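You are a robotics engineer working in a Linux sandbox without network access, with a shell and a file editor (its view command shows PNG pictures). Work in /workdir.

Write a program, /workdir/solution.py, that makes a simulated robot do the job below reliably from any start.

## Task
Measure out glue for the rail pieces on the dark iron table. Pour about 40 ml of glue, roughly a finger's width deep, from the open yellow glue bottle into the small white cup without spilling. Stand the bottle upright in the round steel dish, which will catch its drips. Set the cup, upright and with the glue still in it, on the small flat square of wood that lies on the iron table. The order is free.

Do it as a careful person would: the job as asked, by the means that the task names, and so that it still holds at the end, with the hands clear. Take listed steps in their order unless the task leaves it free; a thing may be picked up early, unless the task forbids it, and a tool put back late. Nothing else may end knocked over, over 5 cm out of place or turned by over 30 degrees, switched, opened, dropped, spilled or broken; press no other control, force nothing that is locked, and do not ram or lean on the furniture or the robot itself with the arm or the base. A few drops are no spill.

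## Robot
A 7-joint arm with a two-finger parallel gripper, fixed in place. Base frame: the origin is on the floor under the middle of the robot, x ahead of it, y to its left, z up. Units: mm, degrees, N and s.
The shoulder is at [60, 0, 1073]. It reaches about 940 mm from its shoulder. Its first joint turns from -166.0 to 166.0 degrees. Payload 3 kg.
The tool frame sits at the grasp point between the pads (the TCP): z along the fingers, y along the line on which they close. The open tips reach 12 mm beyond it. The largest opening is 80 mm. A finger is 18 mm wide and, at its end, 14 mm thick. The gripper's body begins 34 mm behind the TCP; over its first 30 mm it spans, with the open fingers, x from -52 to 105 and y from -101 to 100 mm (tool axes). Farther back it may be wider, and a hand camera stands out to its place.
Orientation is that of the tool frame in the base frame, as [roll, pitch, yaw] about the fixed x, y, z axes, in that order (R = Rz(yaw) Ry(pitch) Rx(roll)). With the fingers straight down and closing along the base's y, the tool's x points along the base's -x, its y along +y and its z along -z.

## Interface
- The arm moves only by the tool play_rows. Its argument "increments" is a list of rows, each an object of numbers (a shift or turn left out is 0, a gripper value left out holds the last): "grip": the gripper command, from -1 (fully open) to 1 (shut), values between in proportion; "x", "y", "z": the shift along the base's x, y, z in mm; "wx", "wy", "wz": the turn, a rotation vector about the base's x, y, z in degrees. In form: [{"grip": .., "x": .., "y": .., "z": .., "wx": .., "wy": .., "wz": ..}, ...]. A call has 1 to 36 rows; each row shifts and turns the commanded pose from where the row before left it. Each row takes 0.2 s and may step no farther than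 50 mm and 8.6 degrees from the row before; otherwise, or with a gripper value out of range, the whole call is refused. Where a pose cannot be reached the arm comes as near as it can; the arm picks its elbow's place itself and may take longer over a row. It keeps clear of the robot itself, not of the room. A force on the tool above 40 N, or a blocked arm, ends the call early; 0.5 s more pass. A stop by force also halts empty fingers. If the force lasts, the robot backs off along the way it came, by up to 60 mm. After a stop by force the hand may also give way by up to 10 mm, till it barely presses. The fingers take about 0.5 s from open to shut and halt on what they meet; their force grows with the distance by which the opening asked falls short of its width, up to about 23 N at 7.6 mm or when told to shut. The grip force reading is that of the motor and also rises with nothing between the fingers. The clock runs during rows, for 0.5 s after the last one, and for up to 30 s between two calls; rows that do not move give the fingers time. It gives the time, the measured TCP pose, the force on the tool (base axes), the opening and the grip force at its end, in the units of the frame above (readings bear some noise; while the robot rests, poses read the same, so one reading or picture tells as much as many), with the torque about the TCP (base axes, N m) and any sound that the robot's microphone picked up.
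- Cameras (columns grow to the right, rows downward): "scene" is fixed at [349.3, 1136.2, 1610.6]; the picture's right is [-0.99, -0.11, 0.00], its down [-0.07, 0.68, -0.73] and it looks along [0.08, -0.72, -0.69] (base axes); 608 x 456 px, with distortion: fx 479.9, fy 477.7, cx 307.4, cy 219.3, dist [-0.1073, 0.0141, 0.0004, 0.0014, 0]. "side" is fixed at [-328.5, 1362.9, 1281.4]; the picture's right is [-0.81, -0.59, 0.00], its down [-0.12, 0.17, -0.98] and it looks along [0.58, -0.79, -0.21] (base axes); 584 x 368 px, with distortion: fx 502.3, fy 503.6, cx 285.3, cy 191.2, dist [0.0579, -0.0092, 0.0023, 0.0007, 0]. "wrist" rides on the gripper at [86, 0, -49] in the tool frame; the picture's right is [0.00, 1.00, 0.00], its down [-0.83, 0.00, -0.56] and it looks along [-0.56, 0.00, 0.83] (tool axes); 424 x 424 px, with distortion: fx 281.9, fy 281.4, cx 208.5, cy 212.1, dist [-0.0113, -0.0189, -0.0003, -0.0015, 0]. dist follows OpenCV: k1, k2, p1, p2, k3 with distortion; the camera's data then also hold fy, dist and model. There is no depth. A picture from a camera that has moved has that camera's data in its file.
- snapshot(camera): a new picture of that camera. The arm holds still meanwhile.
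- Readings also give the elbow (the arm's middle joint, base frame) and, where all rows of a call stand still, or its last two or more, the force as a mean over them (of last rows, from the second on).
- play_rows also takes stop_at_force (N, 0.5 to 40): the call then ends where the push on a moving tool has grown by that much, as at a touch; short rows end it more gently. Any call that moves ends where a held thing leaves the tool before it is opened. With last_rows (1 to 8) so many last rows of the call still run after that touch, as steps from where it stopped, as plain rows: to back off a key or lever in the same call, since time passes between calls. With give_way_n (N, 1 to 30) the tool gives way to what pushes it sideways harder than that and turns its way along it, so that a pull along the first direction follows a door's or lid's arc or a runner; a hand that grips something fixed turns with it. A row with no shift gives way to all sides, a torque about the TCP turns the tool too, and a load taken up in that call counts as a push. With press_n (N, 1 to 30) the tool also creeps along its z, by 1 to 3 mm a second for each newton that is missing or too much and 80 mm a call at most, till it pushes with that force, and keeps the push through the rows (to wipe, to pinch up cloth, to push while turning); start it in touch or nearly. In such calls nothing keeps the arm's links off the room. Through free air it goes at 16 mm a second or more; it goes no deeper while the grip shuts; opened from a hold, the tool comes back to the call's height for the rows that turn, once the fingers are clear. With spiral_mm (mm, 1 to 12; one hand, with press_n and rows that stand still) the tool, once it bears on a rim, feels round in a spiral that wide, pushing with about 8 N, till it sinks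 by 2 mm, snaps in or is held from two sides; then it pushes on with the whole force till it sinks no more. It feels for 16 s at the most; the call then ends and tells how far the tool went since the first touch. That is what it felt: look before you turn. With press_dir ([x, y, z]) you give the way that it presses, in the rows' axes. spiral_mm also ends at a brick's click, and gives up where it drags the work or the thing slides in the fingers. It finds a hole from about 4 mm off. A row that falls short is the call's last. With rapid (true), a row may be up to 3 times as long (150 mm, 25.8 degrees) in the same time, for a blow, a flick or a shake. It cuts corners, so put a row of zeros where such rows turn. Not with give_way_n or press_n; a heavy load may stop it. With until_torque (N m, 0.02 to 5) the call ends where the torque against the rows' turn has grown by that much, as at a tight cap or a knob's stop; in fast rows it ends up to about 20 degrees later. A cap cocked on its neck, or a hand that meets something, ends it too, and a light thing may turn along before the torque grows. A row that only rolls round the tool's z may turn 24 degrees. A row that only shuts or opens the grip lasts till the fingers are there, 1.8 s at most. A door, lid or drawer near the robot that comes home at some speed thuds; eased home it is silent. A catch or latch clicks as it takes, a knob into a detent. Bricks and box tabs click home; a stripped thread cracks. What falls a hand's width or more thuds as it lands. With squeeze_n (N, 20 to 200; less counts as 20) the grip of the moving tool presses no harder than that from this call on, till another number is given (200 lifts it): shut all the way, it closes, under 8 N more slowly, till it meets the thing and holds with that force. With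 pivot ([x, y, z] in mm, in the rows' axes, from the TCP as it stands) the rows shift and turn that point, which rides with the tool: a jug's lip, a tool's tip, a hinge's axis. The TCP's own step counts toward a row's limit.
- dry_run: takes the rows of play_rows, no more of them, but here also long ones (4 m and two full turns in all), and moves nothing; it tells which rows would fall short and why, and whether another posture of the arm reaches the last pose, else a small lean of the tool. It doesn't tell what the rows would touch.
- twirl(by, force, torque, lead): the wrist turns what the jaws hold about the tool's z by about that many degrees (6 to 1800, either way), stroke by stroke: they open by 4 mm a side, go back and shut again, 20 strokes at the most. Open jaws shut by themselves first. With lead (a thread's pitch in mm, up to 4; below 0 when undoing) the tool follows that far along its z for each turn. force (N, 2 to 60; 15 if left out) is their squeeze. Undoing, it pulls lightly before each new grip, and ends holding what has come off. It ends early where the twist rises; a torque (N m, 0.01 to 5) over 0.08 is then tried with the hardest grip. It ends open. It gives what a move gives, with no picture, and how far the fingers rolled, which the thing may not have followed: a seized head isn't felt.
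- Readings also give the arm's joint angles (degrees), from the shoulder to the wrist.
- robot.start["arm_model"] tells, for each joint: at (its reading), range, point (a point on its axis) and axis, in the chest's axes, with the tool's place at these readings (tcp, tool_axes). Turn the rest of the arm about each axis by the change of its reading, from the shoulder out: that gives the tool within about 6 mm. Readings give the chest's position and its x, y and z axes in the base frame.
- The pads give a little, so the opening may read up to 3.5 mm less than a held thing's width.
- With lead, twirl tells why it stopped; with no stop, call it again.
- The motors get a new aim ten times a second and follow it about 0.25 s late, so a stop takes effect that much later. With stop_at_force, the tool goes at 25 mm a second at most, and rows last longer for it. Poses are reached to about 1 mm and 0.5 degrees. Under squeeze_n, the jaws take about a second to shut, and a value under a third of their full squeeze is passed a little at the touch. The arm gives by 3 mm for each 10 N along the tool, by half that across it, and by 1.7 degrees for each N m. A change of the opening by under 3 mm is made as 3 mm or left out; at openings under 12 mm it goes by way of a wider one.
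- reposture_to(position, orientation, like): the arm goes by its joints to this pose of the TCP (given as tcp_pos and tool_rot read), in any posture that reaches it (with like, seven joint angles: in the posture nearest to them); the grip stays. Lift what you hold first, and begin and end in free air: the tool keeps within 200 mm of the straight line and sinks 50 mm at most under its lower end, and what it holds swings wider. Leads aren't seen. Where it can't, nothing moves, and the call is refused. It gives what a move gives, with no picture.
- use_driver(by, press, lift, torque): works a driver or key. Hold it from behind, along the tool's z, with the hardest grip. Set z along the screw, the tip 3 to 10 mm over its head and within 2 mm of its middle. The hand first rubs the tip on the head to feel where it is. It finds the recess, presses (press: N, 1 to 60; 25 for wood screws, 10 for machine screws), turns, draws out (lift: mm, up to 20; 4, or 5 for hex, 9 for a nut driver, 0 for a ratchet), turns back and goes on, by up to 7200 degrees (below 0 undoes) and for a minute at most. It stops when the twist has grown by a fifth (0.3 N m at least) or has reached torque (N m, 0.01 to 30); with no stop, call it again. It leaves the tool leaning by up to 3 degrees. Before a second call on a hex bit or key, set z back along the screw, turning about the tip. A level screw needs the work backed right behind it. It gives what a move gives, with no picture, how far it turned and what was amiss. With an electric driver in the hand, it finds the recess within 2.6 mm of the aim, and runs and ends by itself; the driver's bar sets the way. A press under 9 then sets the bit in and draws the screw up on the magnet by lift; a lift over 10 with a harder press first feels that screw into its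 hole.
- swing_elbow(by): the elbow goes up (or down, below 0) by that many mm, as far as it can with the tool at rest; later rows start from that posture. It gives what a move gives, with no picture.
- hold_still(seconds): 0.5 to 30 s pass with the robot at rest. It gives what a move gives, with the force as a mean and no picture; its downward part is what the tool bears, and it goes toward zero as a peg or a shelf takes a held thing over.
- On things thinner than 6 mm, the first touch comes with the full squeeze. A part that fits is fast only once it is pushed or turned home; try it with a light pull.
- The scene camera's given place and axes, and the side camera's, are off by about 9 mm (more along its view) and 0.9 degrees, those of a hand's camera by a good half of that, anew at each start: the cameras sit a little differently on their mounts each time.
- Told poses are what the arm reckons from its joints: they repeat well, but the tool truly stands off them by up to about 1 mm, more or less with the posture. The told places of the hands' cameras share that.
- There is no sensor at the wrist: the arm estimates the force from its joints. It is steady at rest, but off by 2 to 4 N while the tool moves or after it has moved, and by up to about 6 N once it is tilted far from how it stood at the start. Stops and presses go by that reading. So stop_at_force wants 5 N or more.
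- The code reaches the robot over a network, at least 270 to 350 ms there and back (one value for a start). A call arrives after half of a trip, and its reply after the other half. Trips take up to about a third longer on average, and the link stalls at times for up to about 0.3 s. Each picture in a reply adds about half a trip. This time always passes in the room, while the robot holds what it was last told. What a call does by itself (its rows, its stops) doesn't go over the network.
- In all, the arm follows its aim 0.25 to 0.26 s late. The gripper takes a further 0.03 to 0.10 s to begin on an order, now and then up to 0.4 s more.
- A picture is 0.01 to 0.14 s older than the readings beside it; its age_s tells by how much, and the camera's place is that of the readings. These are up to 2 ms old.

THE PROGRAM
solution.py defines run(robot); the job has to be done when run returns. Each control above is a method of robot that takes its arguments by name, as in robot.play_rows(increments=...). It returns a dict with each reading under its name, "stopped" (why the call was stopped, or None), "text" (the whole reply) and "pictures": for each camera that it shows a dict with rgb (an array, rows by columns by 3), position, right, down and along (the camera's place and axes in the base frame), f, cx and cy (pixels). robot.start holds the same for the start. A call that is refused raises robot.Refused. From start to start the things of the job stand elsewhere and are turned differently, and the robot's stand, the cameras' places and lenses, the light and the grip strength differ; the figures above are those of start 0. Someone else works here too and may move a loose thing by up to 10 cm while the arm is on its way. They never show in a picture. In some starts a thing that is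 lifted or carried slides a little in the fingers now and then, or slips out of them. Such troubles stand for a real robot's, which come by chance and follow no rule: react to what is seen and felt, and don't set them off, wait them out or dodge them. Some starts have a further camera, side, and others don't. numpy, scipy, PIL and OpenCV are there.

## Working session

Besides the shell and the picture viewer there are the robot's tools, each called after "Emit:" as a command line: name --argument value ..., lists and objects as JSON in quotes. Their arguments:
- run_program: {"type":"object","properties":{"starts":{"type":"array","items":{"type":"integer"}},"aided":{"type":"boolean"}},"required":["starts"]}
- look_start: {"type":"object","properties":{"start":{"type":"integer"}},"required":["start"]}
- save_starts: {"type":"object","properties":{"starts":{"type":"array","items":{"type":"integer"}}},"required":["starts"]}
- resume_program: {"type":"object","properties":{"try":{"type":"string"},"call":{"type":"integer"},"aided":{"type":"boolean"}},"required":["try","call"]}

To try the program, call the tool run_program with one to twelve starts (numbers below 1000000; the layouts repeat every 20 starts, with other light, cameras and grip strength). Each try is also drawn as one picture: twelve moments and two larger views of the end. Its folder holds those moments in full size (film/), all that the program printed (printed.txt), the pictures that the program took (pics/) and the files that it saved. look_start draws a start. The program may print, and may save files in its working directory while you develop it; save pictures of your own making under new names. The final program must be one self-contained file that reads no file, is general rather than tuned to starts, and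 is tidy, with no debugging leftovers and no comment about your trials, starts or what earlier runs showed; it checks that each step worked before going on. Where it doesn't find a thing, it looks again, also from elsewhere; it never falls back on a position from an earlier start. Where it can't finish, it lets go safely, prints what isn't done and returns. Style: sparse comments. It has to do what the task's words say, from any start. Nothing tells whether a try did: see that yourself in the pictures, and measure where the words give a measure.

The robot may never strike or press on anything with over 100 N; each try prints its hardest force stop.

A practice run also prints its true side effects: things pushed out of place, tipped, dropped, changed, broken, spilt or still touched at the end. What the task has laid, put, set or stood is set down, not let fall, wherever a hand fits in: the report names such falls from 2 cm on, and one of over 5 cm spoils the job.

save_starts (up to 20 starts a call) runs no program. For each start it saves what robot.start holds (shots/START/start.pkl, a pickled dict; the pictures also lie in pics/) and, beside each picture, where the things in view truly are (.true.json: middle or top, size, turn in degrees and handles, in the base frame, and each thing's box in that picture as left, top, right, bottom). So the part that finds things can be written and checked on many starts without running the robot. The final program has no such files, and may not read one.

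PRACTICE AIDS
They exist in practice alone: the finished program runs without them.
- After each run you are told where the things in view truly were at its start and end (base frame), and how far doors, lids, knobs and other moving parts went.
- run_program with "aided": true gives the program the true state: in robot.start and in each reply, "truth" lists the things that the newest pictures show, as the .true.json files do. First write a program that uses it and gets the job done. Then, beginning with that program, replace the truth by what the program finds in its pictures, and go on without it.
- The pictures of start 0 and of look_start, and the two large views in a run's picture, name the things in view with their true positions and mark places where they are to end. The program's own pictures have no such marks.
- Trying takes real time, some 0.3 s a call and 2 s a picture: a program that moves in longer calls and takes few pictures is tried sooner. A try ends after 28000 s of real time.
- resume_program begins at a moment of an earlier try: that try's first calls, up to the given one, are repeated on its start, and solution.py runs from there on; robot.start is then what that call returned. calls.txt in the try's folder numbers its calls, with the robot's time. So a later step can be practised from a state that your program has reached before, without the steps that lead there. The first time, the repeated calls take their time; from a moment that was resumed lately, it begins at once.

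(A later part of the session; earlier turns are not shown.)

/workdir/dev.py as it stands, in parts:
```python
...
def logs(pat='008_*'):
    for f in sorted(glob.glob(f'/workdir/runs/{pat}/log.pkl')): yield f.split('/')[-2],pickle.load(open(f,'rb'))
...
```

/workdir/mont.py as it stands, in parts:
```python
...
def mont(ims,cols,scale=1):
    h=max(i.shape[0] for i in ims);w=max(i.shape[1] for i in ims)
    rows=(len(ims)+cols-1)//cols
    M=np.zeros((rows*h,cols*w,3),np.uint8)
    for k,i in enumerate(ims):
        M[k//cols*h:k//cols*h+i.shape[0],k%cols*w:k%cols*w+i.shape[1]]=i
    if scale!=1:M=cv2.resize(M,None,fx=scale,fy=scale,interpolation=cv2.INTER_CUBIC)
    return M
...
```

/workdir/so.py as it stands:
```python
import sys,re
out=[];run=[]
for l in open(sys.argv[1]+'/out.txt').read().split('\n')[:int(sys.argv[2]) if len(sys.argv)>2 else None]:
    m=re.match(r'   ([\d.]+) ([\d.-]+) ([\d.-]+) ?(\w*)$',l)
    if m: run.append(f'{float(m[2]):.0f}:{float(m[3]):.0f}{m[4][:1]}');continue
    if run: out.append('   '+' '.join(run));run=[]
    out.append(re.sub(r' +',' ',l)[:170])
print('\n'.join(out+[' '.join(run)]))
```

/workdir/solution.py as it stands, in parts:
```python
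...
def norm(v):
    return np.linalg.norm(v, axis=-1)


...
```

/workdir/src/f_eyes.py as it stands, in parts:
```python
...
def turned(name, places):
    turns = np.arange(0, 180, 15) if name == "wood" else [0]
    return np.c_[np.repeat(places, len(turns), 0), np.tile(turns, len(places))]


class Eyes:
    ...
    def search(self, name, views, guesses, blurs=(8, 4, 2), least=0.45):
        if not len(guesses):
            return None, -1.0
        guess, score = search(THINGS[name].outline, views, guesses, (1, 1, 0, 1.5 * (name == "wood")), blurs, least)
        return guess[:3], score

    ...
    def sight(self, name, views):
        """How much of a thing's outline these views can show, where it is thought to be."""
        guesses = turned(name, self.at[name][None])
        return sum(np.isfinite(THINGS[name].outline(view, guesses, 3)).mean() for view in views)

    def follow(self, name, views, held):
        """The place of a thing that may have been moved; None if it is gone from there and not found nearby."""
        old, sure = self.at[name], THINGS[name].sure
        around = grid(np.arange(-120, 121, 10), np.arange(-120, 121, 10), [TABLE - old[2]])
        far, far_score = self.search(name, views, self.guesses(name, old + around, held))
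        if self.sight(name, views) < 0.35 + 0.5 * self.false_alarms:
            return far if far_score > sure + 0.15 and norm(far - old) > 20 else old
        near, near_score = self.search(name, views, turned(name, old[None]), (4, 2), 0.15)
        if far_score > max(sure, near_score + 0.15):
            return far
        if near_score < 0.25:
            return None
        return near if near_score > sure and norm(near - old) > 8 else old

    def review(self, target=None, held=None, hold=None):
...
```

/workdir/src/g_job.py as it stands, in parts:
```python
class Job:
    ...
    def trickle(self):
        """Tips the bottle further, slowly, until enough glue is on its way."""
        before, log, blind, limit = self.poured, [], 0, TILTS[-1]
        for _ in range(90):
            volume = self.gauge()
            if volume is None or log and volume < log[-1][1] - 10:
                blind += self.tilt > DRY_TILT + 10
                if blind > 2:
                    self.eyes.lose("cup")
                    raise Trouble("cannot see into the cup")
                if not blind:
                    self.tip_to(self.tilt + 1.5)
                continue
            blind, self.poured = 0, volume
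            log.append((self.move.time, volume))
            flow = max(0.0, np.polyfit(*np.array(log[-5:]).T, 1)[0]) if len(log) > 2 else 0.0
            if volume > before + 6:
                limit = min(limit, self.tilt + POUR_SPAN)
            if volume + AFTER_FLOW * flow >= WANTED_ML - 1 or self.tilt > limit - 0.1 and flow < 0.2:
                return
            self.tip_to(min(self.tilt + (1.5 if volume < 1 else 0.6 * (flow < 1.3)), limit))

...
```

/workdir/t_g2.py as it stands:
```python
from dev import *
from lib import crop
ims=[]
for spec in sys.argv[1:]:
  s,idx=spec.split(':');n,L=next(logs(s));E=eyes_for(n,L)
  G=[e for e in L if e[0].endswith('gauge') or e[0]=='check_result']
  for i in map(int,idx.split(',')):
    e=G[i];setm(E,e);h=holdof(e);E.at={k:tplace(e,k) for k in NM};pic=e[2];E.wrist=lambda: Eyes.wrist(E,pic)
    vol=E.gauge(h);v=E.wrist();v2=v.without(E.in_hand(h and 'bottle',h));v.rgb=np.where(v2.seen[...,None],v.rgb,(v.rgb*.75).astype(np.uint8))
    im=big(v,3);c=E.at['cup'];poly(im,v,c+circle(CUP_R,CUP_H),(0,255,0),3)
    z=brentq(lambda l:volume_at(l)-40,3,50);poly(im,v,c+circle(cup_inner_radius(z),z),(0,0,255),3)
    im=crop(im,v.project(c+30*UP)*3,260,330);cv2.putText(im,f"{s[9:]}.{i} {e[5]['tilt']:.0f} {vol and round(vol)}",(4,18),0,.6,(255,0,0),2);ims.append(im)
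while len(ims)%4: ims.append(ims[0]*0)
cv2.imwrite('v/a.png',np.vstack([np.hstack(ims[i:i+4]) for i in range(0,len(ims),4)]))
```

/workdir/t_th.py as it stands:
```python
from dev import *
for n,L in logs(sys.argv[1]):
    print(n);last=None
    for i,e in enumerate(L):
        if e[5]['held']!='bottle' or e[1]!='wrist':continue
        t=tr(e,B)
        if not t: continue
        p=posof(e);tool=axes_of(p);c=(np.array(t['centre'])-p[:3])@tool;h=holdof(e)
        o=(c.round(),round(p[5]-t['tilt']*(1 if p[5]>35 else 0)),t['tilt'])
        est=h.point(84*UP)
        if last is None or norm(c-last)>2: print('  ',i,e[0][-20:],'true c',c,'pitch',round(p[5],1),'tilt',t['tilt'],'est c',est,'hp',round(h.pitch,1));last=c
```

```bash
cd /workdir; cat > sp.py <<'E'
import sys,re,glob
for f in sorted(glob.glob(f'runs/{sys.argv[1]}/out.txt')):
    o=[];on=False;prev=''
    for l in open(f):
        m=re.match(r'   ([\d.]+) ([\d.-]+) ([\d.-]+) ?(\w*)$',l.rstrip('\n'))
        if m and m[3]!='1.0' :
            v=float(m[3])
            if v>0.5 or on: o.append(f'{float(m[2]):.0f}:{v:.0f}' if f'{float(m[2]):.0f}'!=prev else f'{v:.0f}');on=True;prev=f'{float(m[2]):.0f}'
        elif m and m[4]: o.append('NO')
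        elif 'trickle' in l and on: o.append('|')
        elif re.match(r'[\d.]+ (set_back|put_aside|leave)|Try|   MOVED',l): o.append('<'+re.sub(r'\[.*','',l.strip())[:50]+'>')
        elif l.startswith('   hold') and on: o.append('h')
    print(f.split('/')[1][4:],*o)
E
python sp.py '013_*'; python so.py runs/013_start112 | cut -c1-170 | grep -v '^ rev {}' | sed -n '22,60p' | cut -c1-130
```

```text
start112 <Trying again: there is no clear way for the cup to> <51.9 put_aside > <MOVED glue cup > 72:2 73:6 74:12 16 18 18 18 19 75:19 76:22 28 77:29 33 37 67:33 33 33 33 | 70:33 34 71:33 72:36 36 73:37 38 63:36 36 36 h 0:38 38 38
start114 <MOVED glue cup > 71:7 9 13 13 13 72:13 73:18 18 74:18 19 75:20 76:24 23 77:23 32 78:34 37 68:39 38 40 h 0:42 43 42
start205 78:1 80:5 81:13 17 17 17 16 17 82:17 17 h 83:17 80:18 81:36 71:42 42 42 0:38 39 40
start208 71:1 72:7 73:12 17 18 19 20 74:23 25 75:27 76:30 34 37 66:39 39 38 0:38 39 39
start209 <89.7 set_back > 76:2 6 77:6 8 78:9 25 26 26 27 25 79:26 80:31 37 43 70:47 46 47 h 0:44 45 45
start210 <MOVED glue cup > 75:1 76:3 77:8 78:14 17 19 19 18 19 79:31 31 34 37 69:38 38 38 h 0:38 37 38
start211 <MOVED glue cup > 76:2 77:4 78:5 12 18 18 18 18 79:18 19 80:19 18 81:33 36 71:39 40 40 0:38 39 40
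start213 80:2 h 81:8 78:8 8 79:8 80:8 12 81:16 19 21 22 27 82:28 83:31 36 38 73:40 40 41 0:39 40 41
122.1 put cup [ 414. 601. 1077. -45. -0. 14.] 79.6 0.1
122.1 take cup [ 414. 601. 1077. -45. -0. 14.] 79.6 0.1
 MOVED glue cup [689.0, 420.0, 886.0] [618.0, 405.0, 886.0] 0 134.7
 rev {'c': 71} b[ 1. -2. 0.] c[1. 0. 0.] d[ 1. -0. 0.] w[2. 0. 0.]
 rev {'c': 1} b[ 1. -2. 0.] c[ 1. -1. 0.] d[ 1. -0. 0.] w[2. 0. 0.]
   98:1 84:1 70:1 56:1 42:1 43:1
152.8 hover wood [582. 395. 916. 104. -9. 85.] 3.6 21.2
157.2 set_down wood [413. 377. 973. 104. -9. 85.] 3.6 22.6
 stop 167.1 stopped in row 19: the force on the tool changed by as much [413.5, 376.8, 922.4] 3.6 [1.2, 0.9, 2.2]
 rev {'c': 2} b[ 1. -2. 0.] c[ 2. -1. 0.] d[ 1. -0. 0.] w[2. 0. 0.]
172.1 pour [407. 371. 992. 104. -9. 85.] 39.6 0.1
172.1 take bottle [407. 371. 992. 104. -9. 85.] 39.6 0.1
 rev {'b': 5} b[-1. 3. 0.] c[ 2. -1. 0.] d[ 1. -0. 0.] w[2. 0. 0.]
   153:1 144:1 134:1 124:1 115:1 115:1
 hold [-97.1 1.7 26.3] 13.5
   50:-1
210.2 trickle [ 517. 371. 1027. 168. 1. 63.] 62.7 22.0
   50:-1 52:-1 53:-1 54:-1 56:0 58:0 59:0 60:0 62:0 64:0 65:0 66:0 68:0 70:0 71:0 72:2 73:6 74:12 74:16 74:18 74:18 74:18 74:19 75
273.9 trickle [524. 369. 985. 168. 1. 83.] 62.7 21.7
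   70:33 70:34 71:33 72:36 72:36 73:37 73:38 63:36 63:36 63:36
298.0 put bottle [ 541. 366. 1054. 169. 1. 13.] 62.7 21.9
298.0 hover dish [ 541. 366. 1054. 169. 1. 13.] 62.7 21.9
 hold [-109.2 1.3 29.4] 13.6
303.3 set_down dish [ 436. 577. 1025. 133. 0. 13.] 62.5 21.6
 stop 314.1 stopped in row 19: the force on the tool changed by as much [436.9, 576.4, 986.4] 62.5 [2.2, 2.1, -5.5]
 rev {'c': 13} c[13. -5. 0.] d[ 1. -0. 0.] w[2. 0. 0.]
 rev {'b': 4} b[-0. 3. 0.] c[13. -5. 0.] d[ 1. -0. 0.] w[2. 0. 0.]
319.6 put cup [ 455. 557. 1078. 133. 0. 13.] 79.6 0.1
319.6 take cup [ 455. 557. 1078. 133. 0. 13.] 79.6 0.1
 rev {'c': 12} b[-0. 3. 0.] c[ 2. -2. 0.] d[ 1. -0. 0.] w[2. 0. 0.]
 rev {'c': 1} b[-0. 3. 0.] c[ 2. -1. 0.] d[ 1. -0. 0.] w[2. 0. 0.]
   117:1 103:1 89:1 76:1 62:1 62:1
342.6 hover wood [480. 404. 935. 120. 9. 85.] 4.5 22.4
345.6 set_down wood [478. 404. 973. 120. 9. 85.] 4.5 22.5
 stop 355.3 stopped in row 19: the force on the tool changed by as much [478.6, 404.1, 922.9] 4.5 [1.1, 2.0, 1.1]
360.3 inspect bottle [486. 404. 993. 120. 9. 85.] 39.6 0.1
364.6 inspect cup [ 498. 473. 1138. 120. -0. 34.] 79.6 0.0
 rev {'c': 2} b[-0. 3. 0.] c[2. 0. 0.] d[ 1. -0. 0.] w[2. 0. 0.]
   0:38 0:38 0:38
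```

```bash
cd /workdir; python - <<'E'
from dev import *
for s in ('205','209'):
  for n,L in logs('013_start'+s):
    G=[e for e in L if e[0].endswith('gauge')];print(s,len(G),[(k,round(e[5]['tilt'])) for k,e in enumerate(G)][-22:])
E
```

```text
205 39 [(17, 74), (18, 76), (19, 77), (20, 79), (21, 80), (22, 81), (23, 81), (24, 81), (25, 81), (26, 81), (27, 81), (28, 82), (29, 82), (30, 83), (31, 80), (32, 81), (33, 71), (34, 71), (35, 71), (36, 0), (37, 0), (38, 0)]
209 38 [(16, 72), (17, 74), (18, 76), (19, 76), (20, 77), (21, 77), (22, 78), (23, 78), (24, 78), (25, 78), (26, 78), (27, 78), (28, 79), (29, 80), (30, 80), (31, 80), (32, 70), (33, 70), (34, 70), (35, 0), (36, 0), (37, 0)]
```

```bash
cd /workdir; python t_g2.py 013_start205:23,26,29,31,32,33 013_start209:22,23,26,28,31,32
```

```text
(no output)
```

View /workdir/v/a.png

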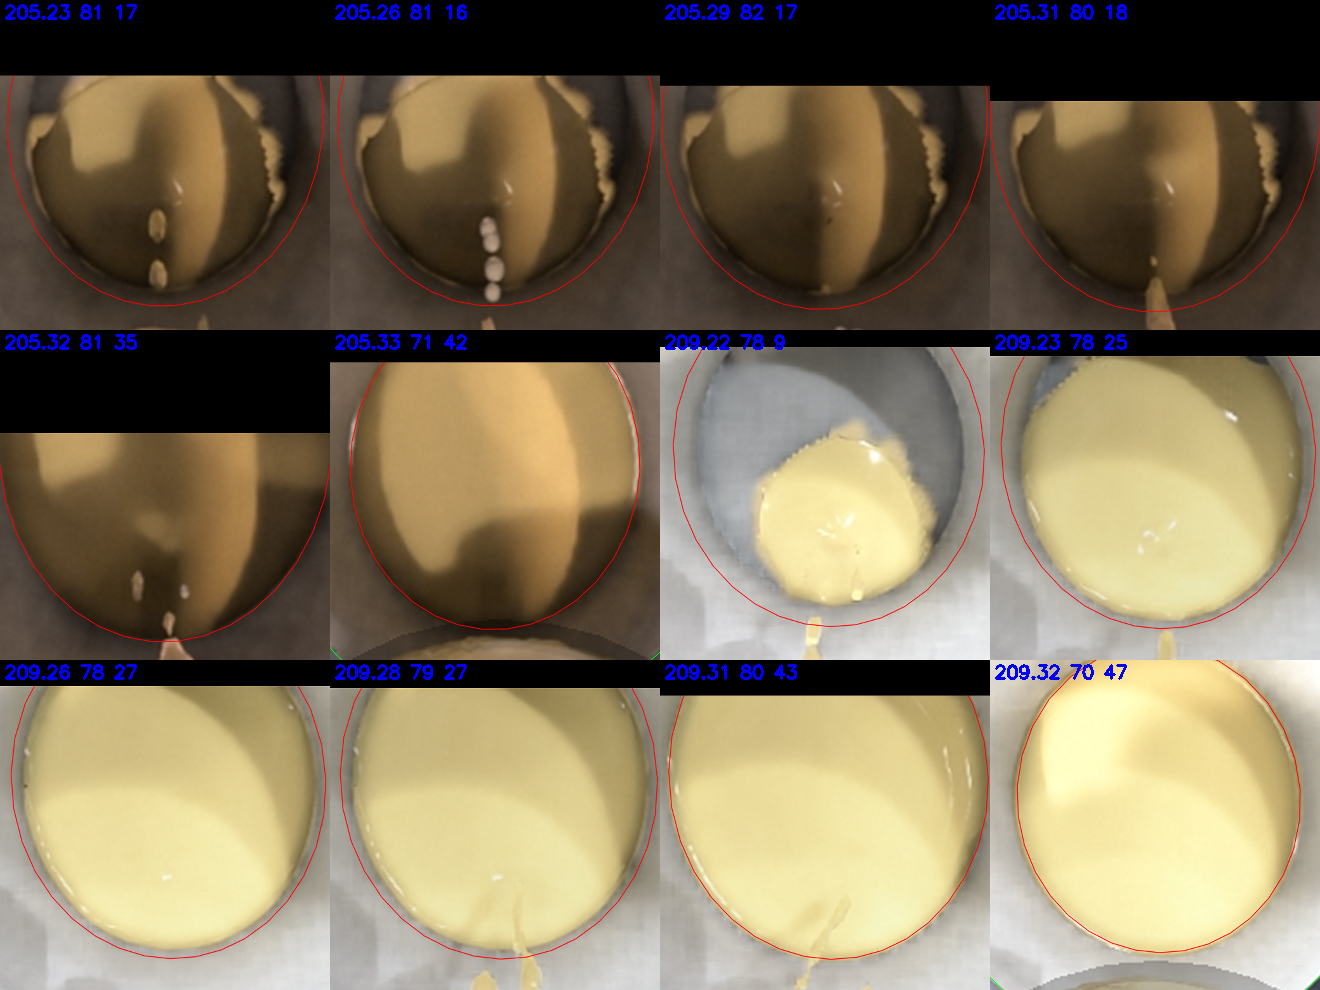

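```bash
cd /workdir; python - <<'E'
def sub(f,a,b):
    s=open(f).read();assert s.count(a)==1,(f,a,s.count(a));open(f,'w').write(s.replace(a,b))
sub('src/f_eyes.py','''        near, near_score = self.search(name, views, turned(name, old[None]), (4, 2), 0.15)
        if far_score > max(sure, near_score + 0.15):
            return far
        if near_score < 0.25:
            return None
        return near if near_score > sure and norm(near - old) > 8 else old
''','''        place, score = self.search(name, views, turned(name, old[None]), (4, 2), 0.15)
        if far_score > max(sure, score + 0.15):
            place, score = far, far_score
        if score < 0.25:
            return None
        doubt = 8 if self.sight(name, views[:1]) > 0.35 else 20  # the scene camera alone is less exact
        return place if score > sure and norm(place - old) > doubt else old
''')
sub('src/g_job.py','''            flow = max(0.0, np.polyfit(*np.array(log[-5:]).T, 1)[0]) if len(log) > 2 else 0.0
''','''            flow = max([0.0] + [np.polyfit(*np.array(log[-count:]).T, 1)[0] for count in (3, 5) if len(log) > 2])
''')
E
rm -rf runs/*/pics runs/009_*; cat src/*.py z_log.py > solution.py; python -c "import solution"; cp solution.py keep_014.py
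```

```text
(no output)
```

Emit:
run_program --starts '[302,306,315,316,317,318,300,301,303,304,307,319]' --aided true

```text
start 302: the program ran to its end; ended at 233 s after 181 calls; force stops 0; side effects: none; picture: runs/014_start302/film.png
truly, at the start (base frame, mm): glue bottle middle [848.0, 370.0, 944.0], turned -179.0 degrees; glue cup middle [635.0, 406.0, 886.0], turned -64.0 degrees; steel parts dish middle [542.0, 595.0, 881.0], turned 87.0 degrees; rail offcut middle [443.0, 421.0, 870.0], turned -101.0 degrees; red nozzle cover middle [670.0, 173.0, 907.0], turned 90.0 degrees; nozzle cap middle [670.0, 173.0, 886.0], turned 90.0 degrees; fence middle [699.0, 256.0, 891.0], slid to 0.0 (shut -920.0, open 570.0)
truly, at the end (base frame, mm): glue bottle middle [542.0, 588.0, 958.0], turned -144.0 degrees; glue cup middle [440.0, 423.0, 906.0], turned -65.0 degrees; steel parts dish middle [542.0, 595.0, 881.0], turned 87.0 degrees; rail offcut middle [443.0, 421.0, 870.0], turned -101.0 degrees; fence middle [699.0, 256.0, 891.0], slid to 0.0 (shut -920.0, open 570.0); oil jar lid middle [685.0, 565.0, 865.0], turned 90.0 degrees; jar of finishing oil middle [780.0, 575.0, 903.0], turned 90.0 degrees; upper right bar clamp tail stop middle [882.0, 464.0, 986.0], slid to 0.0 (shut -337.0, open 180.0); upper right bar clamp pull pin middle [873.0, 464.0, 934.0], slid to -0.0 (shut 0.0, open 7.0); oil brush middle [745.0, 650.0, 868.0], turned 178.0 degrees; wax sponge middle [600.0, 730.0, 876.0]
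truly, parts that move: fence slides from -920 (shut) to 570 (open) mm: 0 at the start, 0 to 0 on the way, 0 at the end; upper right bar clamp tail stop slides from -337 (shut) to 180 (open) mm: 0 at the start, 0 to 0 on the way, 0 at the end; upper right bar clamp pull pin slides from 0 (shut) to 7 (open) mm: -0 at the start, -0 to -0 on the way, -0 at the end; middle bar clamp pull pin slides from 0 (shut) to 7 (open) mm: -0 at the start, -0 to -0 on the way, -0 at the end; fence lock lever turns from 0 (shut) to 75 (open) degrees: -0 at the start, -0 to -0 on the way, -0 at the end; middle bar clamp tail stop slides from -337 (shut) to 180 (open) mm: 0 at the start, 0 to 0 on the way, 0 at the end; right bar clamp pull pin slides from 0 (shut) to 7 (open) mm: -0 at the start, -0 to -0 on the way, -0 at the end; right bar clamp tail stop slides from -337 (shut) to 180 (open) mm: 0 at the start, 0 to 0 on the way, 0 at the end
Not done: the cup holds 52 ml of glue.

start 306: the program ran to its end; ended at 228 s after 180 calls; force stops 0; side effects: none; picture: runs/014_start306/film.png
truly, at the start (base frame, mm): glue bottle middle [867.0, 372.0, 944.0], turned 154.0 degrees; glue cup middle [427.0, 498.0, 886.0], turned 74.0 degrees; steel parts dish middle [588.0, 550.0, 881.0], turned 90.0 degrees; rail offcut middle [472.0, 375.0, 870.0], turned 63.0 degrees
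truly, at the end (base frame, mm): glue bottle middle [588.0, 549.0, 958.0], turned -174.0 degrees; glue cup middle [470.0, 374.0, 906.0], turned 75.0 degrees; steel parts dish middle [588.0, 550.0, 881.0], turned 90.0 degrees; rail offcut middle [472.0, 375.0, 870.0], turned 63.0 degrees; red nozzle cover middle [720.0, 173.0, 907.0], turned 90.0 degrees; fence middle [749.0, 256.0, 891.0], slid to 0.0 (shut -920.0, open 570.0); nozzle cap middle [720.0, 173.0, 886.0], turned 90.0 degrees; oil jar lid middle [735.0, 565.0, 865.0], turned 90.0 degrees
truly, parts that move: upper right bar clamp tail stop slides from -337 (shut) to 180 (open) mm: 0 at the start, 0 to 0 on the way, 0 at the end; fence slides from -920 (shut) to 570 (open) mm: 0 at the start, 0 to 0 on the way, 0 at the end; upper right bar clamp pull pin slides from 0 (shut) to 7 (open) mm: -0 at the start, -0 to -0 on the way, -0 at the end; middle bar clamp pull pin slides from 0 (shut) to 7 (open) mm: -0 at the start, -0 to -0 on the way, -0 at the end; middle bar clamp tail stop slides from -337 (shut) to 180 (open) mm: 0 at the start, 0 to 0 on the way, 0 at the end; fence lock lever turns from 0 (shut) to 75 (open) degrees: -0 at the start, -0 to -0 on the way, -0 at the end; right bar clamp pull pin slides from 0 (shut) to 7 (open) mm: -0 at the start, -0 to -0 on the way, -0 at the end; right bar clamp tail stop slides from -337 (shut) to 180 (open) mm: 0 at the start, 0 to 0 on the way, 0 at the end
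Done, with about 47 ml in the cup.

start 315: the program ran to its end; ended at 212 s after 166 calls; force stops 0; side effects: none; picture: runs/014_start315/film.png
truly, at the start (base frame, mm): glue bottle middle [706.0, -255.0, 944.0], turned -151.0 degrees; glue cup middle [642.0, -125.0, 886.0], turned 144.0 degrees; steel parts dish middle [695.0, 119.0, 881.0], turned 37.0 degrees; rail offcut middle [485.0, -16.0, 870.0], turned -37.0 degrees
truly, at the end (base frame, mm): glue bottle middle [694.0, 117.0, 958.0], turned 161.0 degrees; glue cup middle [489.0, -12.0, 906.0], turned 148.0 degrees; steel parts dish middle [695.0, 119.0, 881.0], turned 37.0 degrees; rail offcut middle [485.0, -16.0, 870.0], turned -37.0 degrees; fence lock lever middle [285.0, 6.0, 777.0], turned to -0.0 degrees (shut 0.0, open 75.0)
truly, parts that move: upper right bar clamp tail stop slides from -337 (shut) to 180 (open) mm: 0 at the start, 0 to 0 on the way, 0 at the end; fence slides from -920 (shut) to 570 (open) mm: 0 at the start, 0 to 0 on the way, 0 at the end; upper right bar clamp pull pin slides from 0 (shut) to 7 (open) mm: -0 at the start, -0 to -0 on the way, -0 at the end; middle bar clamp pull pin slides from 0 (shut) to 7 (open) mm: -0 at the start, -0 to -0 on the way, -0 at the end; fence lock lever turns from 0 (shut) to 75 (open) degrees: -0 at the start, -0 to -0 on the way, -0 at the end; middle bar clamp tail stop slides from -337 (shut) to 180 (open) mm: 0 at the start, 0 to 0 on the way, 0 at the end
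Done, with about 39 ml in the cup.

start 316: the program ran to its end; ended at 222 s after 172 calls; force stops 0; side effects: none; picture: runs/014_start316/film.png
truly, at the start (base frame, mm): glue bottle middle [322.0, 783.0, 944.0], turned -111.0 degrees; glue cup middle [212.0, 651.0, 886.0], turned -83.0 degrees; steel parts dish middle [-11.0, 697.0, 881.0], turned 131.0 degrees; rail offcut middle [89.0, 540.0, 870.0], turned 38.0 degrees; red nozzle cover middle [387.0, 561.0, 907.0], turned 135.0 degrees
truly, at the end (base frame, mm): glue bottle middle [-13.0, 696.0, 958.0], turned -90.0 degrees; glue cup middle [85.0, 543.0, 906.0], turned -80.0 degrees; steel parts dish middle [-11.0, 696.0, 881.0], turned 131.0 degrees; rail offcut middle [89.0, 540.0, 870.0], turned 37.0 degrees; fence middle [348.0, 640.0, 891.0], slid to 0.0 (shut -920.0, open 570.0); red nozzle cover middle [387.0, 561.0, 907.0], turned 135.0 degrees; oil jar lid middle [120.0, 849.0, 865.0], turned 135.0 degrees; fence lock lever middle [-6.0, 285.0, 777.0], turned to -0.0 degrees (shut 0.0, open 75.0); jar of finishing oil middle [180.0, 923.0, 903.0], turned 135.0 degrees; upper right bar clamp pull pin middle [325.0, 910.0, 934.0], slid to -0.0 (shut 0.0, open 7.0); upper right bar clamp tail stop middle [331.0, 917.0, 986.0], slid to 0.0 (shut -337.0, open 180.0); oil brush middle [103.0, 951.0, 868.0], turned -137.0 degrees
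truly, parts that move: upper right bar clamp tail stop slides from -337 (shut) to 180 (open) mm: 0 at the start, 0 to 0 on the way, 0 at the end; upper right bar clamp pull pin slides from 0 (shut) to 7 (open) mm: -0 at the start, -0 to -0 on the way, -0 at the end; fence slides from -920 (shut) to 570 (open) mm: 0 at the start, 0 to 0 on the way, 0 at the end; middle bar clamp pull pin slides from 0 (shut) to 7 (open) mm: -0 at the start, -0 to -0 on the way, -0 at the end; fence lock lever turns from 0 (shut) to 75 (open) degrees: -0 at the start, -0 to -0 on the way, -0 at the end; middle bar clamp tail stop slides from -337 (shut) to 180 (open) mm: 0 at the start, 0 to 0 on the way, 0 at the end
Done, with about 40 ml in the cup.

start 317: the program ran to its end; ended at 202 s after 166 calls; force stops 0; side effects: none; picture: runs/014_start317/film.png
truly, at the start (base frame, mm): glue bottle middle [748.0, -303.0, 944.0], turned 73.0 degrees; glue cup middle [709.0, -145.0, 886.0], turned 0.0 degrees; steel parts dish middle [685.0, 119.0, 881.0], turned 100.0 degrees; rail offcut middle [564.0, -71.0, 870.0], turned 59.0 degrees; red nozzle cover middle [560.0, -387.0, 907.0], turned 45.0 degrees; nozzle cap middle [560.0, -387.0, 886.0], turned 45.0 degrees; fence middle [640.0, -348.0, 891.0], slid to 0.0 (shut -920.0, open 570.0)
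truly, at the end (base frame, mm): glue bottle middle [684.0, 119.0, 958.0], turned 146.0 degrees; glue cup middle [564.0, -69.0, 906.0], turned -21.0 degrees; steel parts dish middle [685.0, 119.0, 881.0], turned 100.0 degrees; rail offcut middle [564.0, -71.0, 870.0], turned 59.0 degrees; fence middle [640.0, -348.0, 891.0], slid to 0.0 (shut -920.0, open 570.0); red nozzle cover middle [560.0, -387.0, 907.0], turned 45.0 degrees; nozzle cap middle [560.0, -387.0, 886.0], turned 45.0 degrees; oil jar lid middle [849.0, -120.0, 865.0], turned 45.0 degrees; jar of finishing oil middle [923.0, -181.0, 903.0], turned 45.0 degrees; upper right bar clamp pull pin middle [910.0, -325.0, 934.0], slid to -0.0 (shut 0.0, open 7.0); fence lock lever middle [285.0, 6.0, 777.0], turned to -0.0 degrees (shut 0.0, open 75.0); upper right bar clamp tail stop middle [917.0, -331.0, 986.0], slid to 0.0 (shut -337.0, open 180.0); oil brush middle [951.0, -103.0, 868.0], turned 133.0 degrees; wax sponge middle [905.0, 56.0, 876.0]
truly, parts that move: fence slides from -920 (shut) to 570 (open) mm: 0 at the start, 0 to 0 on the way, 0 at the end; upper right bar clamp tail stop slides from -337 (shut) to 180 (open) mm: 0 at the start, 0 to 0 on the way, 0 at the end; upper right bar clamp pull pin slides from 0 (shut) to 7 (open) mm: -0 at the start, -0 to -0 on the way, -0 at the end; middle bar clamp pull pin slides from 0 (shut) to 7 (open) mm: -0 at the start, -0 to -0 on the way, -0 at the end; fence lock lever turns from 0 (shut) to 75 (open) degrees: -0 at the start, -0 to -0 on the way, -0 at the end; middle bar clamp tail stop slides from -337 (shut) to 180 (open) mm: 0 at the start, 0 to 0 on the way, 0 at the end
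Done, with about 40 ml in the cup.

start 318: the program ran to its end; ended at 218 s after 169 calls; force stops 0; side effects: none; picture: runs/014_start318/film.png
truly, at the start (base frame, mm): glue bottle middle [770.0, -312.0, 944.0], turned 21.0 degrees; glue cup middle [730.0, -201.0, 886.0], turned 129.0 degrees; steel parts dish middle [692.0, 45.0, 881.0], turned 110.0 degrees; rail offcut middle [543.0, -74.0, 870.0], turned 165.0 degrees; red nozzle cover middle [560.0, -387.0, 907.0], turned 45.0 degrees; nozzle cap middle [560.0, -387.0, 886.0], turned 45.0 degrees
truly, at the end (base frame, mm): glue bottle middle [691.0, 48.0, 958.0], turned 110.0 degrees; glue cup middle [543.0, -75.0, 906.0], turned 157.0 degrees; steel parts dish middle [692.0, 45.0, 881.0], turned 110.0 degrees; rail offcut middle [543.0, -74.0, 870.0], turned 165.0 degrees; fence middle [640.0, -348.0, 891.0], slid to 0.0 (shut -920.0, open 570.0); oil jar lid middle [849.0, -120.0, 865.0], turned 45.0 degrees; fence lock lever middle [285.0, 6.0, 777.0], turned to -0.0 degrees (shut 0.0, open 75.0); jar of finishing oil middle [923.0, -181.0, 903.0], turned 45.0 degrees; upper right bar clamp pull pin middle [910.0, -325.0, 934.0], slid to -0.0 (shut 0.0, open 7.0); upper right bar clamp tail stop middle [917.0, -331.0, 986.0], slid to 0.0 (shut -337.0, open 180.0); oil brush middle [951.0, -103.0, 868.0], turned 133.0 degrees; wax sponge middle [905.0, 56.0, 876.0]
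truly, parts that move: upper right bar clamp tail stop slides from -337 (shut) to 180 (open) mm: 0 at the start, 0 to 0 on the way, 0 at the end; fence slides from -920 (shut) to 570 (open) mm: 0 at the start, 0 to 0 on the way, 0 at the end; upper right bar clamp pull pin slides from 0 (shut) to 7 (open) mm: -0 at the start, -0 to -0 on the way, -0 at the end; middle bar clamp pull pin slides from 0 (shut) to 7 (open) mm: -0 at the start, -0 to -0 on the way, -0 at the end; middle bar clamp tail stop slides from -337 (shut) to 180 (open) mm: 0 at the start, 0 to 0 on the way, 0 at the end; fence lock lever turns from 0 (shut) to 75 (open) degrees: -0 at the start, -0 to -0 on the way, -0 at the end; right bar clamp pull pin slides from 0 (shut) to 7 (open) mm: -0 at the start, -0 to -0 on the way, -0 at the end
Done, with about 42 ml in the cup.

start 300: the program ran to its end; ended at 256 s after 210 calls; force stops 0; side effects: none; picture: runs/014_start300/film.png
truly, at the start (base frame, mm): glue bottle middle [777.0, 374.0, 944.0], turned 29.0 degrees; glue cup middle [664.0, 372.0, 886.0], turned -178.0 degrees; steel parts dish middle [418.0, 681.0, 881.0], turned -164.0 degrees; rail offcut middle [506.0, 374.0, 870.0], turned 4.0 degrees; red nozzle cover middle [670.0, 173.0, 907.0], turned 90.0 degrees; fence middle [699.0, 256.0, 891.0], slid to 0.0 (shut -920.0, open 570.0); nozzle cap middle [670.0, 173.0, 886.0], turned 90.0 degrees
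truly, at the end (base frame, mm): glue bottle middle [415.0, 682.0, 958.0], turned 75.0 degrees; glue cup middle [507.0, 378.0, 906.0], turned -175.0 degrees; steel parts dish middle [418.0, 681.0, 881.0], turned -164.0 degrees; rail offcut middle [506.0, 374.0, 870.0], turned 4.0 degrees; fence middle [699.0, 256.0, 891.0], slid to -0.0 (shut -920.0, open 570.0); red nozzle cover middle [670.0, 173.0, 907.0], turned 90.0 degrees; nozzle cap middle [670.0, 173.0, 886.0], turned 90.0 degrees; oil jar lid middle [685.0, 565.0, 865.0], turned 90.0 degrees; upper right bar clamp tail stop middle [882.0, 464.0, 986.0], slid to 0.0 (shut -337.0, open 180.0); jar of finishing oil middle [780.0, 575.0, 903.0], turned 90.0 degrees; fence lock lever middle [197.0, 256.0, 777.0], turned to -0.0 degrees (shut 0.0, open 75.0); oil brush middle [745.0, 650.0, 868.0], turned 178.0 degrees; middle bar clamp tail stop middle [882.0, 52.0, 912.0], slid to 0.0 (shut -337.0, open 180.0)
truly, parts that move: fence slides from -920 (shut) to 570 (open) mm: 0 at the start, 0 to 0 on the way, -0 at the end; upper right bar clamp tail stop slides from -337 (shut) to 180 (open) mm: 0 at the start, 0 to 0 on the way, 0 at the end; upper right bar clamp pull pin slides from 0 (shut) to 7 (open) mm: -0 at the start, -0 to -0 on the way, -0 at the end; middle bar clamp tail stop slides from -337 (shut) to 180 (open) mm: 0 at the start, 0 to 0 on the way, 0 at the end; fence lock lever turns from 0 (shut) to 75 (open) degrees: -0 at the start, -0 to -0 on the way, -0 at the end
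Not done: the cup holds 60 ml of glue.

start 301: the program ran to its end; ended at 208 s after 168 calls; force stops 0; side effects: none; picture: runs/014_start301/film.png
truly, at the start (base frame, mm): glue bottle middle [764.0, -306.0, 944.0], turned -128.0 degrees; glue cup middle [660.0, -215.0, 886.0], turned 134.0 degrees; steel parts dish middle [701.0, 30.0, 881.0], turned 70.0 degrees; rail offcut middle [500.0, -29.0, 870.0], turned -88.0 degrees; fence lock lever middle [285.0, 6.0, 777.0], turned to -0.0 degrees (shut 0.0, open 75.0)
truly, at the end (base frame, mm): glue bottle middle [703.0, 32.0, 958.0], turned -37.0 degrees; glue cup middle [501.0, -28.0, 906.0], turned 137.0 degrees; steel parts dish middle [701.0, 30.0, 881.0], turned 70.0 degrees; rail offcut middle [500.0, -29.0, 870.0], turned -88.0 degrees; fence middle [640.0, -348.0, 891.0], slid to 0.0 (shut -920.0, open 570.0); fence lock lever middle [285.0, 6.0, 777.0], turned to -0.0 degrees (shut 0.0, open 75.0); oil jar lid middle [849.0, -120.0, 865.0], turned 45.0 degrees
truly, parts that move: fence lock lever turns from 0 (shut) to 75 (open) degrees: -0 at the start, -0 to -0 on the way, -0 at the end; upper right bar clamp tail stop slides from -337 (shut) to 180 (open) mm: 0 at the start, 0 to 0 on the way, 0 at the end; fence slides from -920 (shut) to 570 (open) mm: 0 at the start, 0 to 0 on the way, 0 at the end; upper right bar clamp pull pin slides from 0 (shut) to 7 (open) mm: -0 at the start, -0 to -0 on the way, -0 at the end; middle bar clamp pull pin slides from 0 (shut) to 7 (open) mm: -0 at the start, -0 to -0 on the way, -0 at the end; middle bar clamp tail stop slides from -337 (shut) to 180 (open) mm: 0 at the start, 0 to 0 on the way, 0 at the end
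Done, with about 42 ml in the cup.

start 303: the program ran to its end; ended at 272 s after 211 calls; force stops 0; side effects: none; picture: runs/014_start303/film.png
truly, at the start (base frame, mm): glue bottle middle [787.0, -329.0, 944.0], turned 84.0 degrees; glue cup middle [700.0, -255.0, 886.0], turned 110.0 degrees; steel parts dish middle [699.0, 95.0, 881.0], turned 123.0 degrees; rail offcut middle [577.0, -112.0, 870.0], turned -144.0 degrees; red nozzle cover middle [561.0, -387.0, 907.0], turned 45.0 degrees; nozzle cap middle [561.0, -387.0, 886.0], turned 45.0 degrees; fence middle [640.0, -348.0, 891.0], slid to 0.0 (shut -920.0, open 570.0)
truly, at the end (base frame, mm): glue bottle middle [698.0, 96.0, 958.0], turned -145.0 degrees; glue cup middle [577.0, -111.0, 906.0], turned 115.0 degrees; steel parts dish middle [699.0, 95.0, 881.0], turned 123.0 degrees; rail offcut middle [577.0, -112.0, 870.0], turned -144.0 degrees; fence middle [640.0, -348.0, 891.0], slid to 0.0 (shut -920.0, open 570.0); oil jar lid middle [849.0, -120.0, 865.0], turned 45.0 degrees; jar of finishing oil middle [923.0, -180.0, 903.0], turned 45.0 degrees; upper right bar clamp pull pin middle [910.0, -325.0, 934.0], slid to -0.0 (shut 0.0, open 7.0); upper right bar clamp tail stop middle [917.0, -331.0, 986.0], slid to 0.0 (shut -337.0, open 180.0); oil brush middle [951.0, -103.0, 868.0], turned 133.0 degrees; fence lock lever middle [285.0, 6.0, 777.0], turned to -0.0 degrees (shut 0.0, open 75.0); middle bar clamp tail stop middle [625.0, -622.0, 912.0], slid to 0.0 (shut -337.0, open 180.0); wax sponge middle [905.0, 57.0, 876.0]
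truly, parts that move: fence slides from -920 (shut) to 570 (open) mm: 0 at the start, 0 to 0 on the way, 0 at the end; upper right bar clamp tail stop slides from -337 (shut) to 180 (open) mm: 0 at the start, 0 to 0 on the way, 0 at the end; upper right bar clamp pull pin slides from 0 (shut) to 7 (open) mm: -0 at the start, -0 to -0 on the way, -0 at the end; middle bar clamp tail stop slides from -337 (shut) to 180 (open) mm: 0 at the start, 0 to 0 on the way, 0 at the end; fence lock lever turns from 0 (shut) to 75 (open) degrees: -0 at the start, -0 to -0 on the way, -0 at the end; right bar clamp pull pin slides from 0 (shut) to 7 (open) mm: -0 at the start, -0 to -0 on the way, -0 at the end
Done, with about 47 ml in the cup.

start 304: the program ran to its end; ended at 215 s after 167 calls; force stops 0; side effects: none; picture: runs/014_start304/film.png
truly, at the start (base frame, mm): glue bottle middle [788.0, -364.0, 944.0], turned -114.0 degrees; glue cup middle [662.0, -197.0, 886.0], turned -62.0 degrees; steel parts dish middle [721.0, 104.0, 881.0], turned -52.0 degrees; rail offcut middle [542.0, 14.0, 870.0], turned 6.0 degrees; red nozzle cover middle [560.0, -387.0, 907.0], turned 45.0 degrees; nozzle cap middle [560.0, -387.0, 886.0], turned 45.0 degrees; fence middle [640.0, -348.0, 891.0], slid to 0.0 (shut -920.0, open 570.0)
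truly, at the end (base frame, mm): glue bottle middle [719.0, 102.0, 958.0], turned -125.0 degrees; glue cup middle [542.0, 16.0, 906.0], turned -60.0 degrees; steel parts dish middle [721.0, 104.0, 881.0], turned -52.0 degrees; rail offcut middle [542.0, 14.0, 870.0], turned 6.0 degrees; fence lock lever middle [285.0, 6.0, 777.0], turned to -0.0 degrees (shut 0.0, open 75.0)
truly, parts that move: fence slides from -920 (shut) to 570 (open) mm: 0 at the start, 0 to 0 on the way, 0 at the end; upper right bar clamp tail stop slides from -337 (shut) to 180 (open) mm: 0 at the start, 0 to 0 on the way, 0 at the end; upper right bar clamp pull pin slides from 0 (shut) to 7 (open) mm: -0 at the start, -0 to -0 on the way, -0 at the end; middle bar clamp pull pin slides from 0 (shut) to 7 (open) mm: -0 at the start, -0 to -0 on the way, -0 at the end; fence lock lever turns from 0 (shut) to 75 (open) degrees: -0 at the start, -0 to -0 on the way, -0 at the end; middle bar clamp tail stop slides from -337 (shut) to 180 (open) mm: 0 at the start, 0 to 0 on the way, 0 at the end
Done, with about 46 ml in the cup.

start 307: the program ran to its end; ended at 353 s after 248 calls; force stops 0; side effects: none; picture: runs/014_start307/film.png
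truly, at the start (base frame, mm): glue bottle middle [811.0, 163.0, 944.0], turned 122.0 degrees; glue cup middle [717.0, 370.0, 886.0], turned 94.0 degrees; steel parts dish middle [551.0, 468.0, 881.0], turned -97.0 degrees; rail offcut middle [406.0, 570.0, 870.0], turned -9.0 degrees; fence lock lever middle [247.0, 256.0, 777.0], turned to -0.0 degrees (shut 0.0, open 75.0)
truly, at the end (base frame, mm): glue bottle middle [549.0, 472.0, 958.0], turned 167.0 degrees; glue cup middle [409.0, 571.0, 906.0], turned -146.0 degrees; steel parts dish middle [551.0, 468.0, 881.0], turned -97.0 degrees; rail offcut middle [406.0, 570.0, 870.0], turned -9.0 degrees; fence lock lever middle [247.0, 256.0, 777.0], turned to -0.0 degrees (shut 0.0, open 75.0); wax sponge middle [650.0, 730.0, 876.0]; oil jar lid middle [735.0, 565.0, 865.0], turned 90.0 degrees
truly, parts that move: fence lock lever turns from 0 (shut) to 75 (open) degrees: -0 at the start, -0 to -0 on the way, -0 at the end; upper right bar clamp tail stop slides from -337 (shut) to 180 (open) mm: 0 at the start, 0 to 0 on the way, 0 at the end; fence slides from -920 (shut) to 570 (open) mm: 0 at the start, 0 to 0 on the way, -0 at the end; upper right bar clamp pull pin slides from 0 (shut) to 7 (open) mm: -0 at the start, -0 to -0 on the way, -0 at the end; middle bar clamp pull pin slides from 0 (shut) to 7 (open) mm: -0 at the start, -0 to -0 on the way, -0 at the end; middle bar clamp tail stop slides from -337 (shut) to 180 (open) mm: 0 at the start, 0 to 0 on the way, 0 at the end
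Trying again: there is no clear way for the cup to the wood.
Trying again: a move was stopped: stopped in row 7: the held thing left the tool; the commanded pose
Done, with about 36 ml in the cup.

start 319: the program ran to its end; ended at 216 s after 168 calls; force stops 0; side effects: none; picture: runs/014_start319/film.png
truly, at the start (base frame, mm): glue bottle middle [799.0, -356.0, 944.0], turned -39.0 degrees; glue cup middle [685.0, -200.0, 886.0], turned 73.0 degrees; steel parts dish middle [696.0, 68.0, 881.0], turned -149.0 degrees; rail offcut middle [489.0, -30.0, 870.0], turned -60.0 degrees; fence lock lever middle [285.0, 6.0, 777.0], turned to -0.0 degrees (shut 0.0, open 75.0)
truly, at the end (base frame, mm): glue bottle middle [697.0, 71.0, 958.0], turned 33.0 degrees; glue cup middle [492.0, -27.0, 906.0], turned 62.0 degrees; steel parts dish middle [696.0, 68.0, 881.0], turned -149.0 degrees; rail offcut middle [489.0, -30.0, 870.0], turned -60.0 degrees; red nozzle cover middle [561.0, -387.0, 907.0], turned 45.0 degrees; fence middle [640.0, -348.0, 891.0], slid to 0.0 (shut -920.0, open 570.0); nozzle cap middle [561.0, -387.0, 886.0], turned 45.0 degrees; fence lock lever middle [285.0, 6.0, 777.0], turned to -0.0 degrees (shut 0.0, open 75.0); oil jar lid middle [849.0, -120.0, 865.0], turned 45.0 degrees
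truly, parts that move: fence lock lever turns from 0 (shut) to 75 (open) degrees: -0 at the start, -0 to -0 on the way, -0 at the end; upper right bar clamp tail stop slides from -337 (shut) to 180 (open) mm: 0 at the start, 0 to 0 on the way, 0 at the end; fence slides from -920 (shut) to 570 (open) mm: 0 at the start, 0 to 0 on the way, 0 at the end; upper right bar clamp pull pin slides from 0 (shut) to 7 (open) mm: -0 at the start, -0 to -0 on the way, -0 at the end; middle bar clamp pull pin slides from 0 (shut) to 7 (open) mm: -0 at the start, -0 to -0 on the way, -0 at the end; middle bar clamp tail stop slides from -337 (shut) to 180 (open) mm: 0 at the start, 0 to 0 on the way, 0 at the end
Done, with about 42 ml in the cup.
```

```bash
cd /workdir; python sp.py '014_*'; python t_th.py '014_start30[0267]' | cut -c1-110
```

```text
start300 66:3 67:6 6 68:8 8 69:8 70:12 19 18 18 18 71:18 19 72:18 18 73:26 29 28 28 74:28 32 75:30 32 31 30 65:28 28 28 28 | 68:27 69:28 28 70:28 27 71:28 72:28 28 73:27 74:28 27 75:29 29 76:28 29 77:31 78:56 68:58 58 58 0:61 62 62
start301 83:6 13 14 20 21 25 26 24 84:26 27 85:26 35 37 75:41 41 41 0:43 43 44
start302 77:1 7 12 15 15 15 78:16 15 79:24 24 24 24 80:25 26 81:26 28 82:29 83:47 73:52 53 53 h 0:2 1 1 52 52 52
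start303 <MOVED glue cup > <104.8 put_aside > <MOVED glue bottle > 77:1 78:4 12 14 14 17 18 79:19 18 80:21 81:27 27 32 32 32 32 82:35 41 72:46 46 46 0:48 49 48
start304 77:3 78:8 15 18 18 18 18 79:20 20 80:22 81:28 31 33 33 33 33 82:38 72:45 46 46 0:47 46 46
start306 <MOVED glue cup > NO 78:2 79:8 10 10 12 80:13 22 23 25 24 25 81:32 32 33 33 82:33 33 83:43 73:46 46 46 0:48 48 48
start307 <MOVED glue cup > <Trying again: there is no clear way for the cup to> <52.6 put_aside > <Trying again: a move was stopped: stopped in row 7> 79:4 80:7 8 9 81:18 19 19 18 82:19 19 83:28 34 73:38 38 38 h 0:34 35 34
start315 <MOVED glue cup > 65:1 66:2 67:8 9 14 14 14 68:14 14 69:21 18 70:18 18 71:21 24 28 28 28 72:29 28 73:29 74:36 38 64:38 38 38 0:39 39 39
start316 81:7 12 12 12 12 13 82:18 22 23 23 23 83:22 84:31 33 38 74:39 38 39 0:40 40 40
start317 72:1 74:4 75:6 12 16 16 16 16 16 76:16 16 77:24 27 28 29 29 78:30 33 79:37 69:38 39 39 h 0:41 40 41
start318 80:2 81:4 11 16 18 18 18 82:18 21 83:23 29 28 28 84:28 36 40 74:41 41 41 h 0:42 42 42
start319 72:3 73:10 14 17 18 18 74:18 19 75:22 76:27 28 29 32 33 77:35 38 67:42 41 42 0:44 42 43
014_start300
   30 pour/take/check_hold true c [-23.9   0.8   7.7] pitch 13.9 tilt 0 est c [-24.    0.7   8.1] hp 13.9
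014_start302
   30 pour/take/check_hold true c [-24.4   0.4   9.1] pitch 13.8 tilt 0 est c [-24.3  -0.2   9.2] hp 13.8
   39 trickle/gauge/gauge true c [-23.9  -0.5  11.5] pitch 69.6 tilt 51 est c [-24.3  -0.2   9.2] hp 13.8
014_start306
   35 pour/take/check_hold true c [-24.6   0.5   9.1] pitch 14.2 tilt 1 est c [-24.4  -2.    9.7] hp 14.1
014_start307
   24 put/take/check_hold true c [-13.8  -1.7   6.7] pitch 14.1 tilt 0 est c [-14.3  -0.3   6.9] hp 14.0
   38 put/carry/check_hold true c [-17.6  -0.9   7.8] pitch 14.0 tilt 1 est c [-14.4  -1.3   6.9] hp 14.0
   71 pour/take/check_hold true c [-16.2  -0.9   5.3] pitch 13.5 tilt 0 est c [-15.    1.3   8.2] hp 13.7
   94 trickle/gauge/gauge true c [-16.1  -1.    7.4] pitch 89.9 tilt 76 est c [-17.9   1.6   6.5] hp 13.7
   111 put/carry/check_hold true c [-21.4  -1.3   8.8] pitch 13.5 tilt 1 est c [-17.9   1.6   6.5] hp 13.7
```

```bash
cd /workdir; cat > t_g3.py <<'E'
from dev import *
ims=[]
for spec in sys.argv[1:]:
  s,idx=spec.split(':');n,L=next(logs(s));G=[e for e in L if e[0].endswith('gauge') and e[5]['held']]
  for i in map(int,idx.split(',')):
    e=G[i];im=cv2.resize(e[2]['rgb'][:330,90:330,::-1],None,fx=1.1,fy=1.1).copy();cv2.putText(im,f"{i} {e[5]['tilt']:.1f} t{e[3]['time_s']:.0f}",(4,18),0,.6,(255,0,0),2);ims.append(im)
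cv2.imwrite('v/a.png',mont(ims,6,1))
E
python t_g3.py 014_start300:-32,-30,-29,-28,-26,-24,-14,-9,-7,-5,-4,-3
```

```text
(no output)
```

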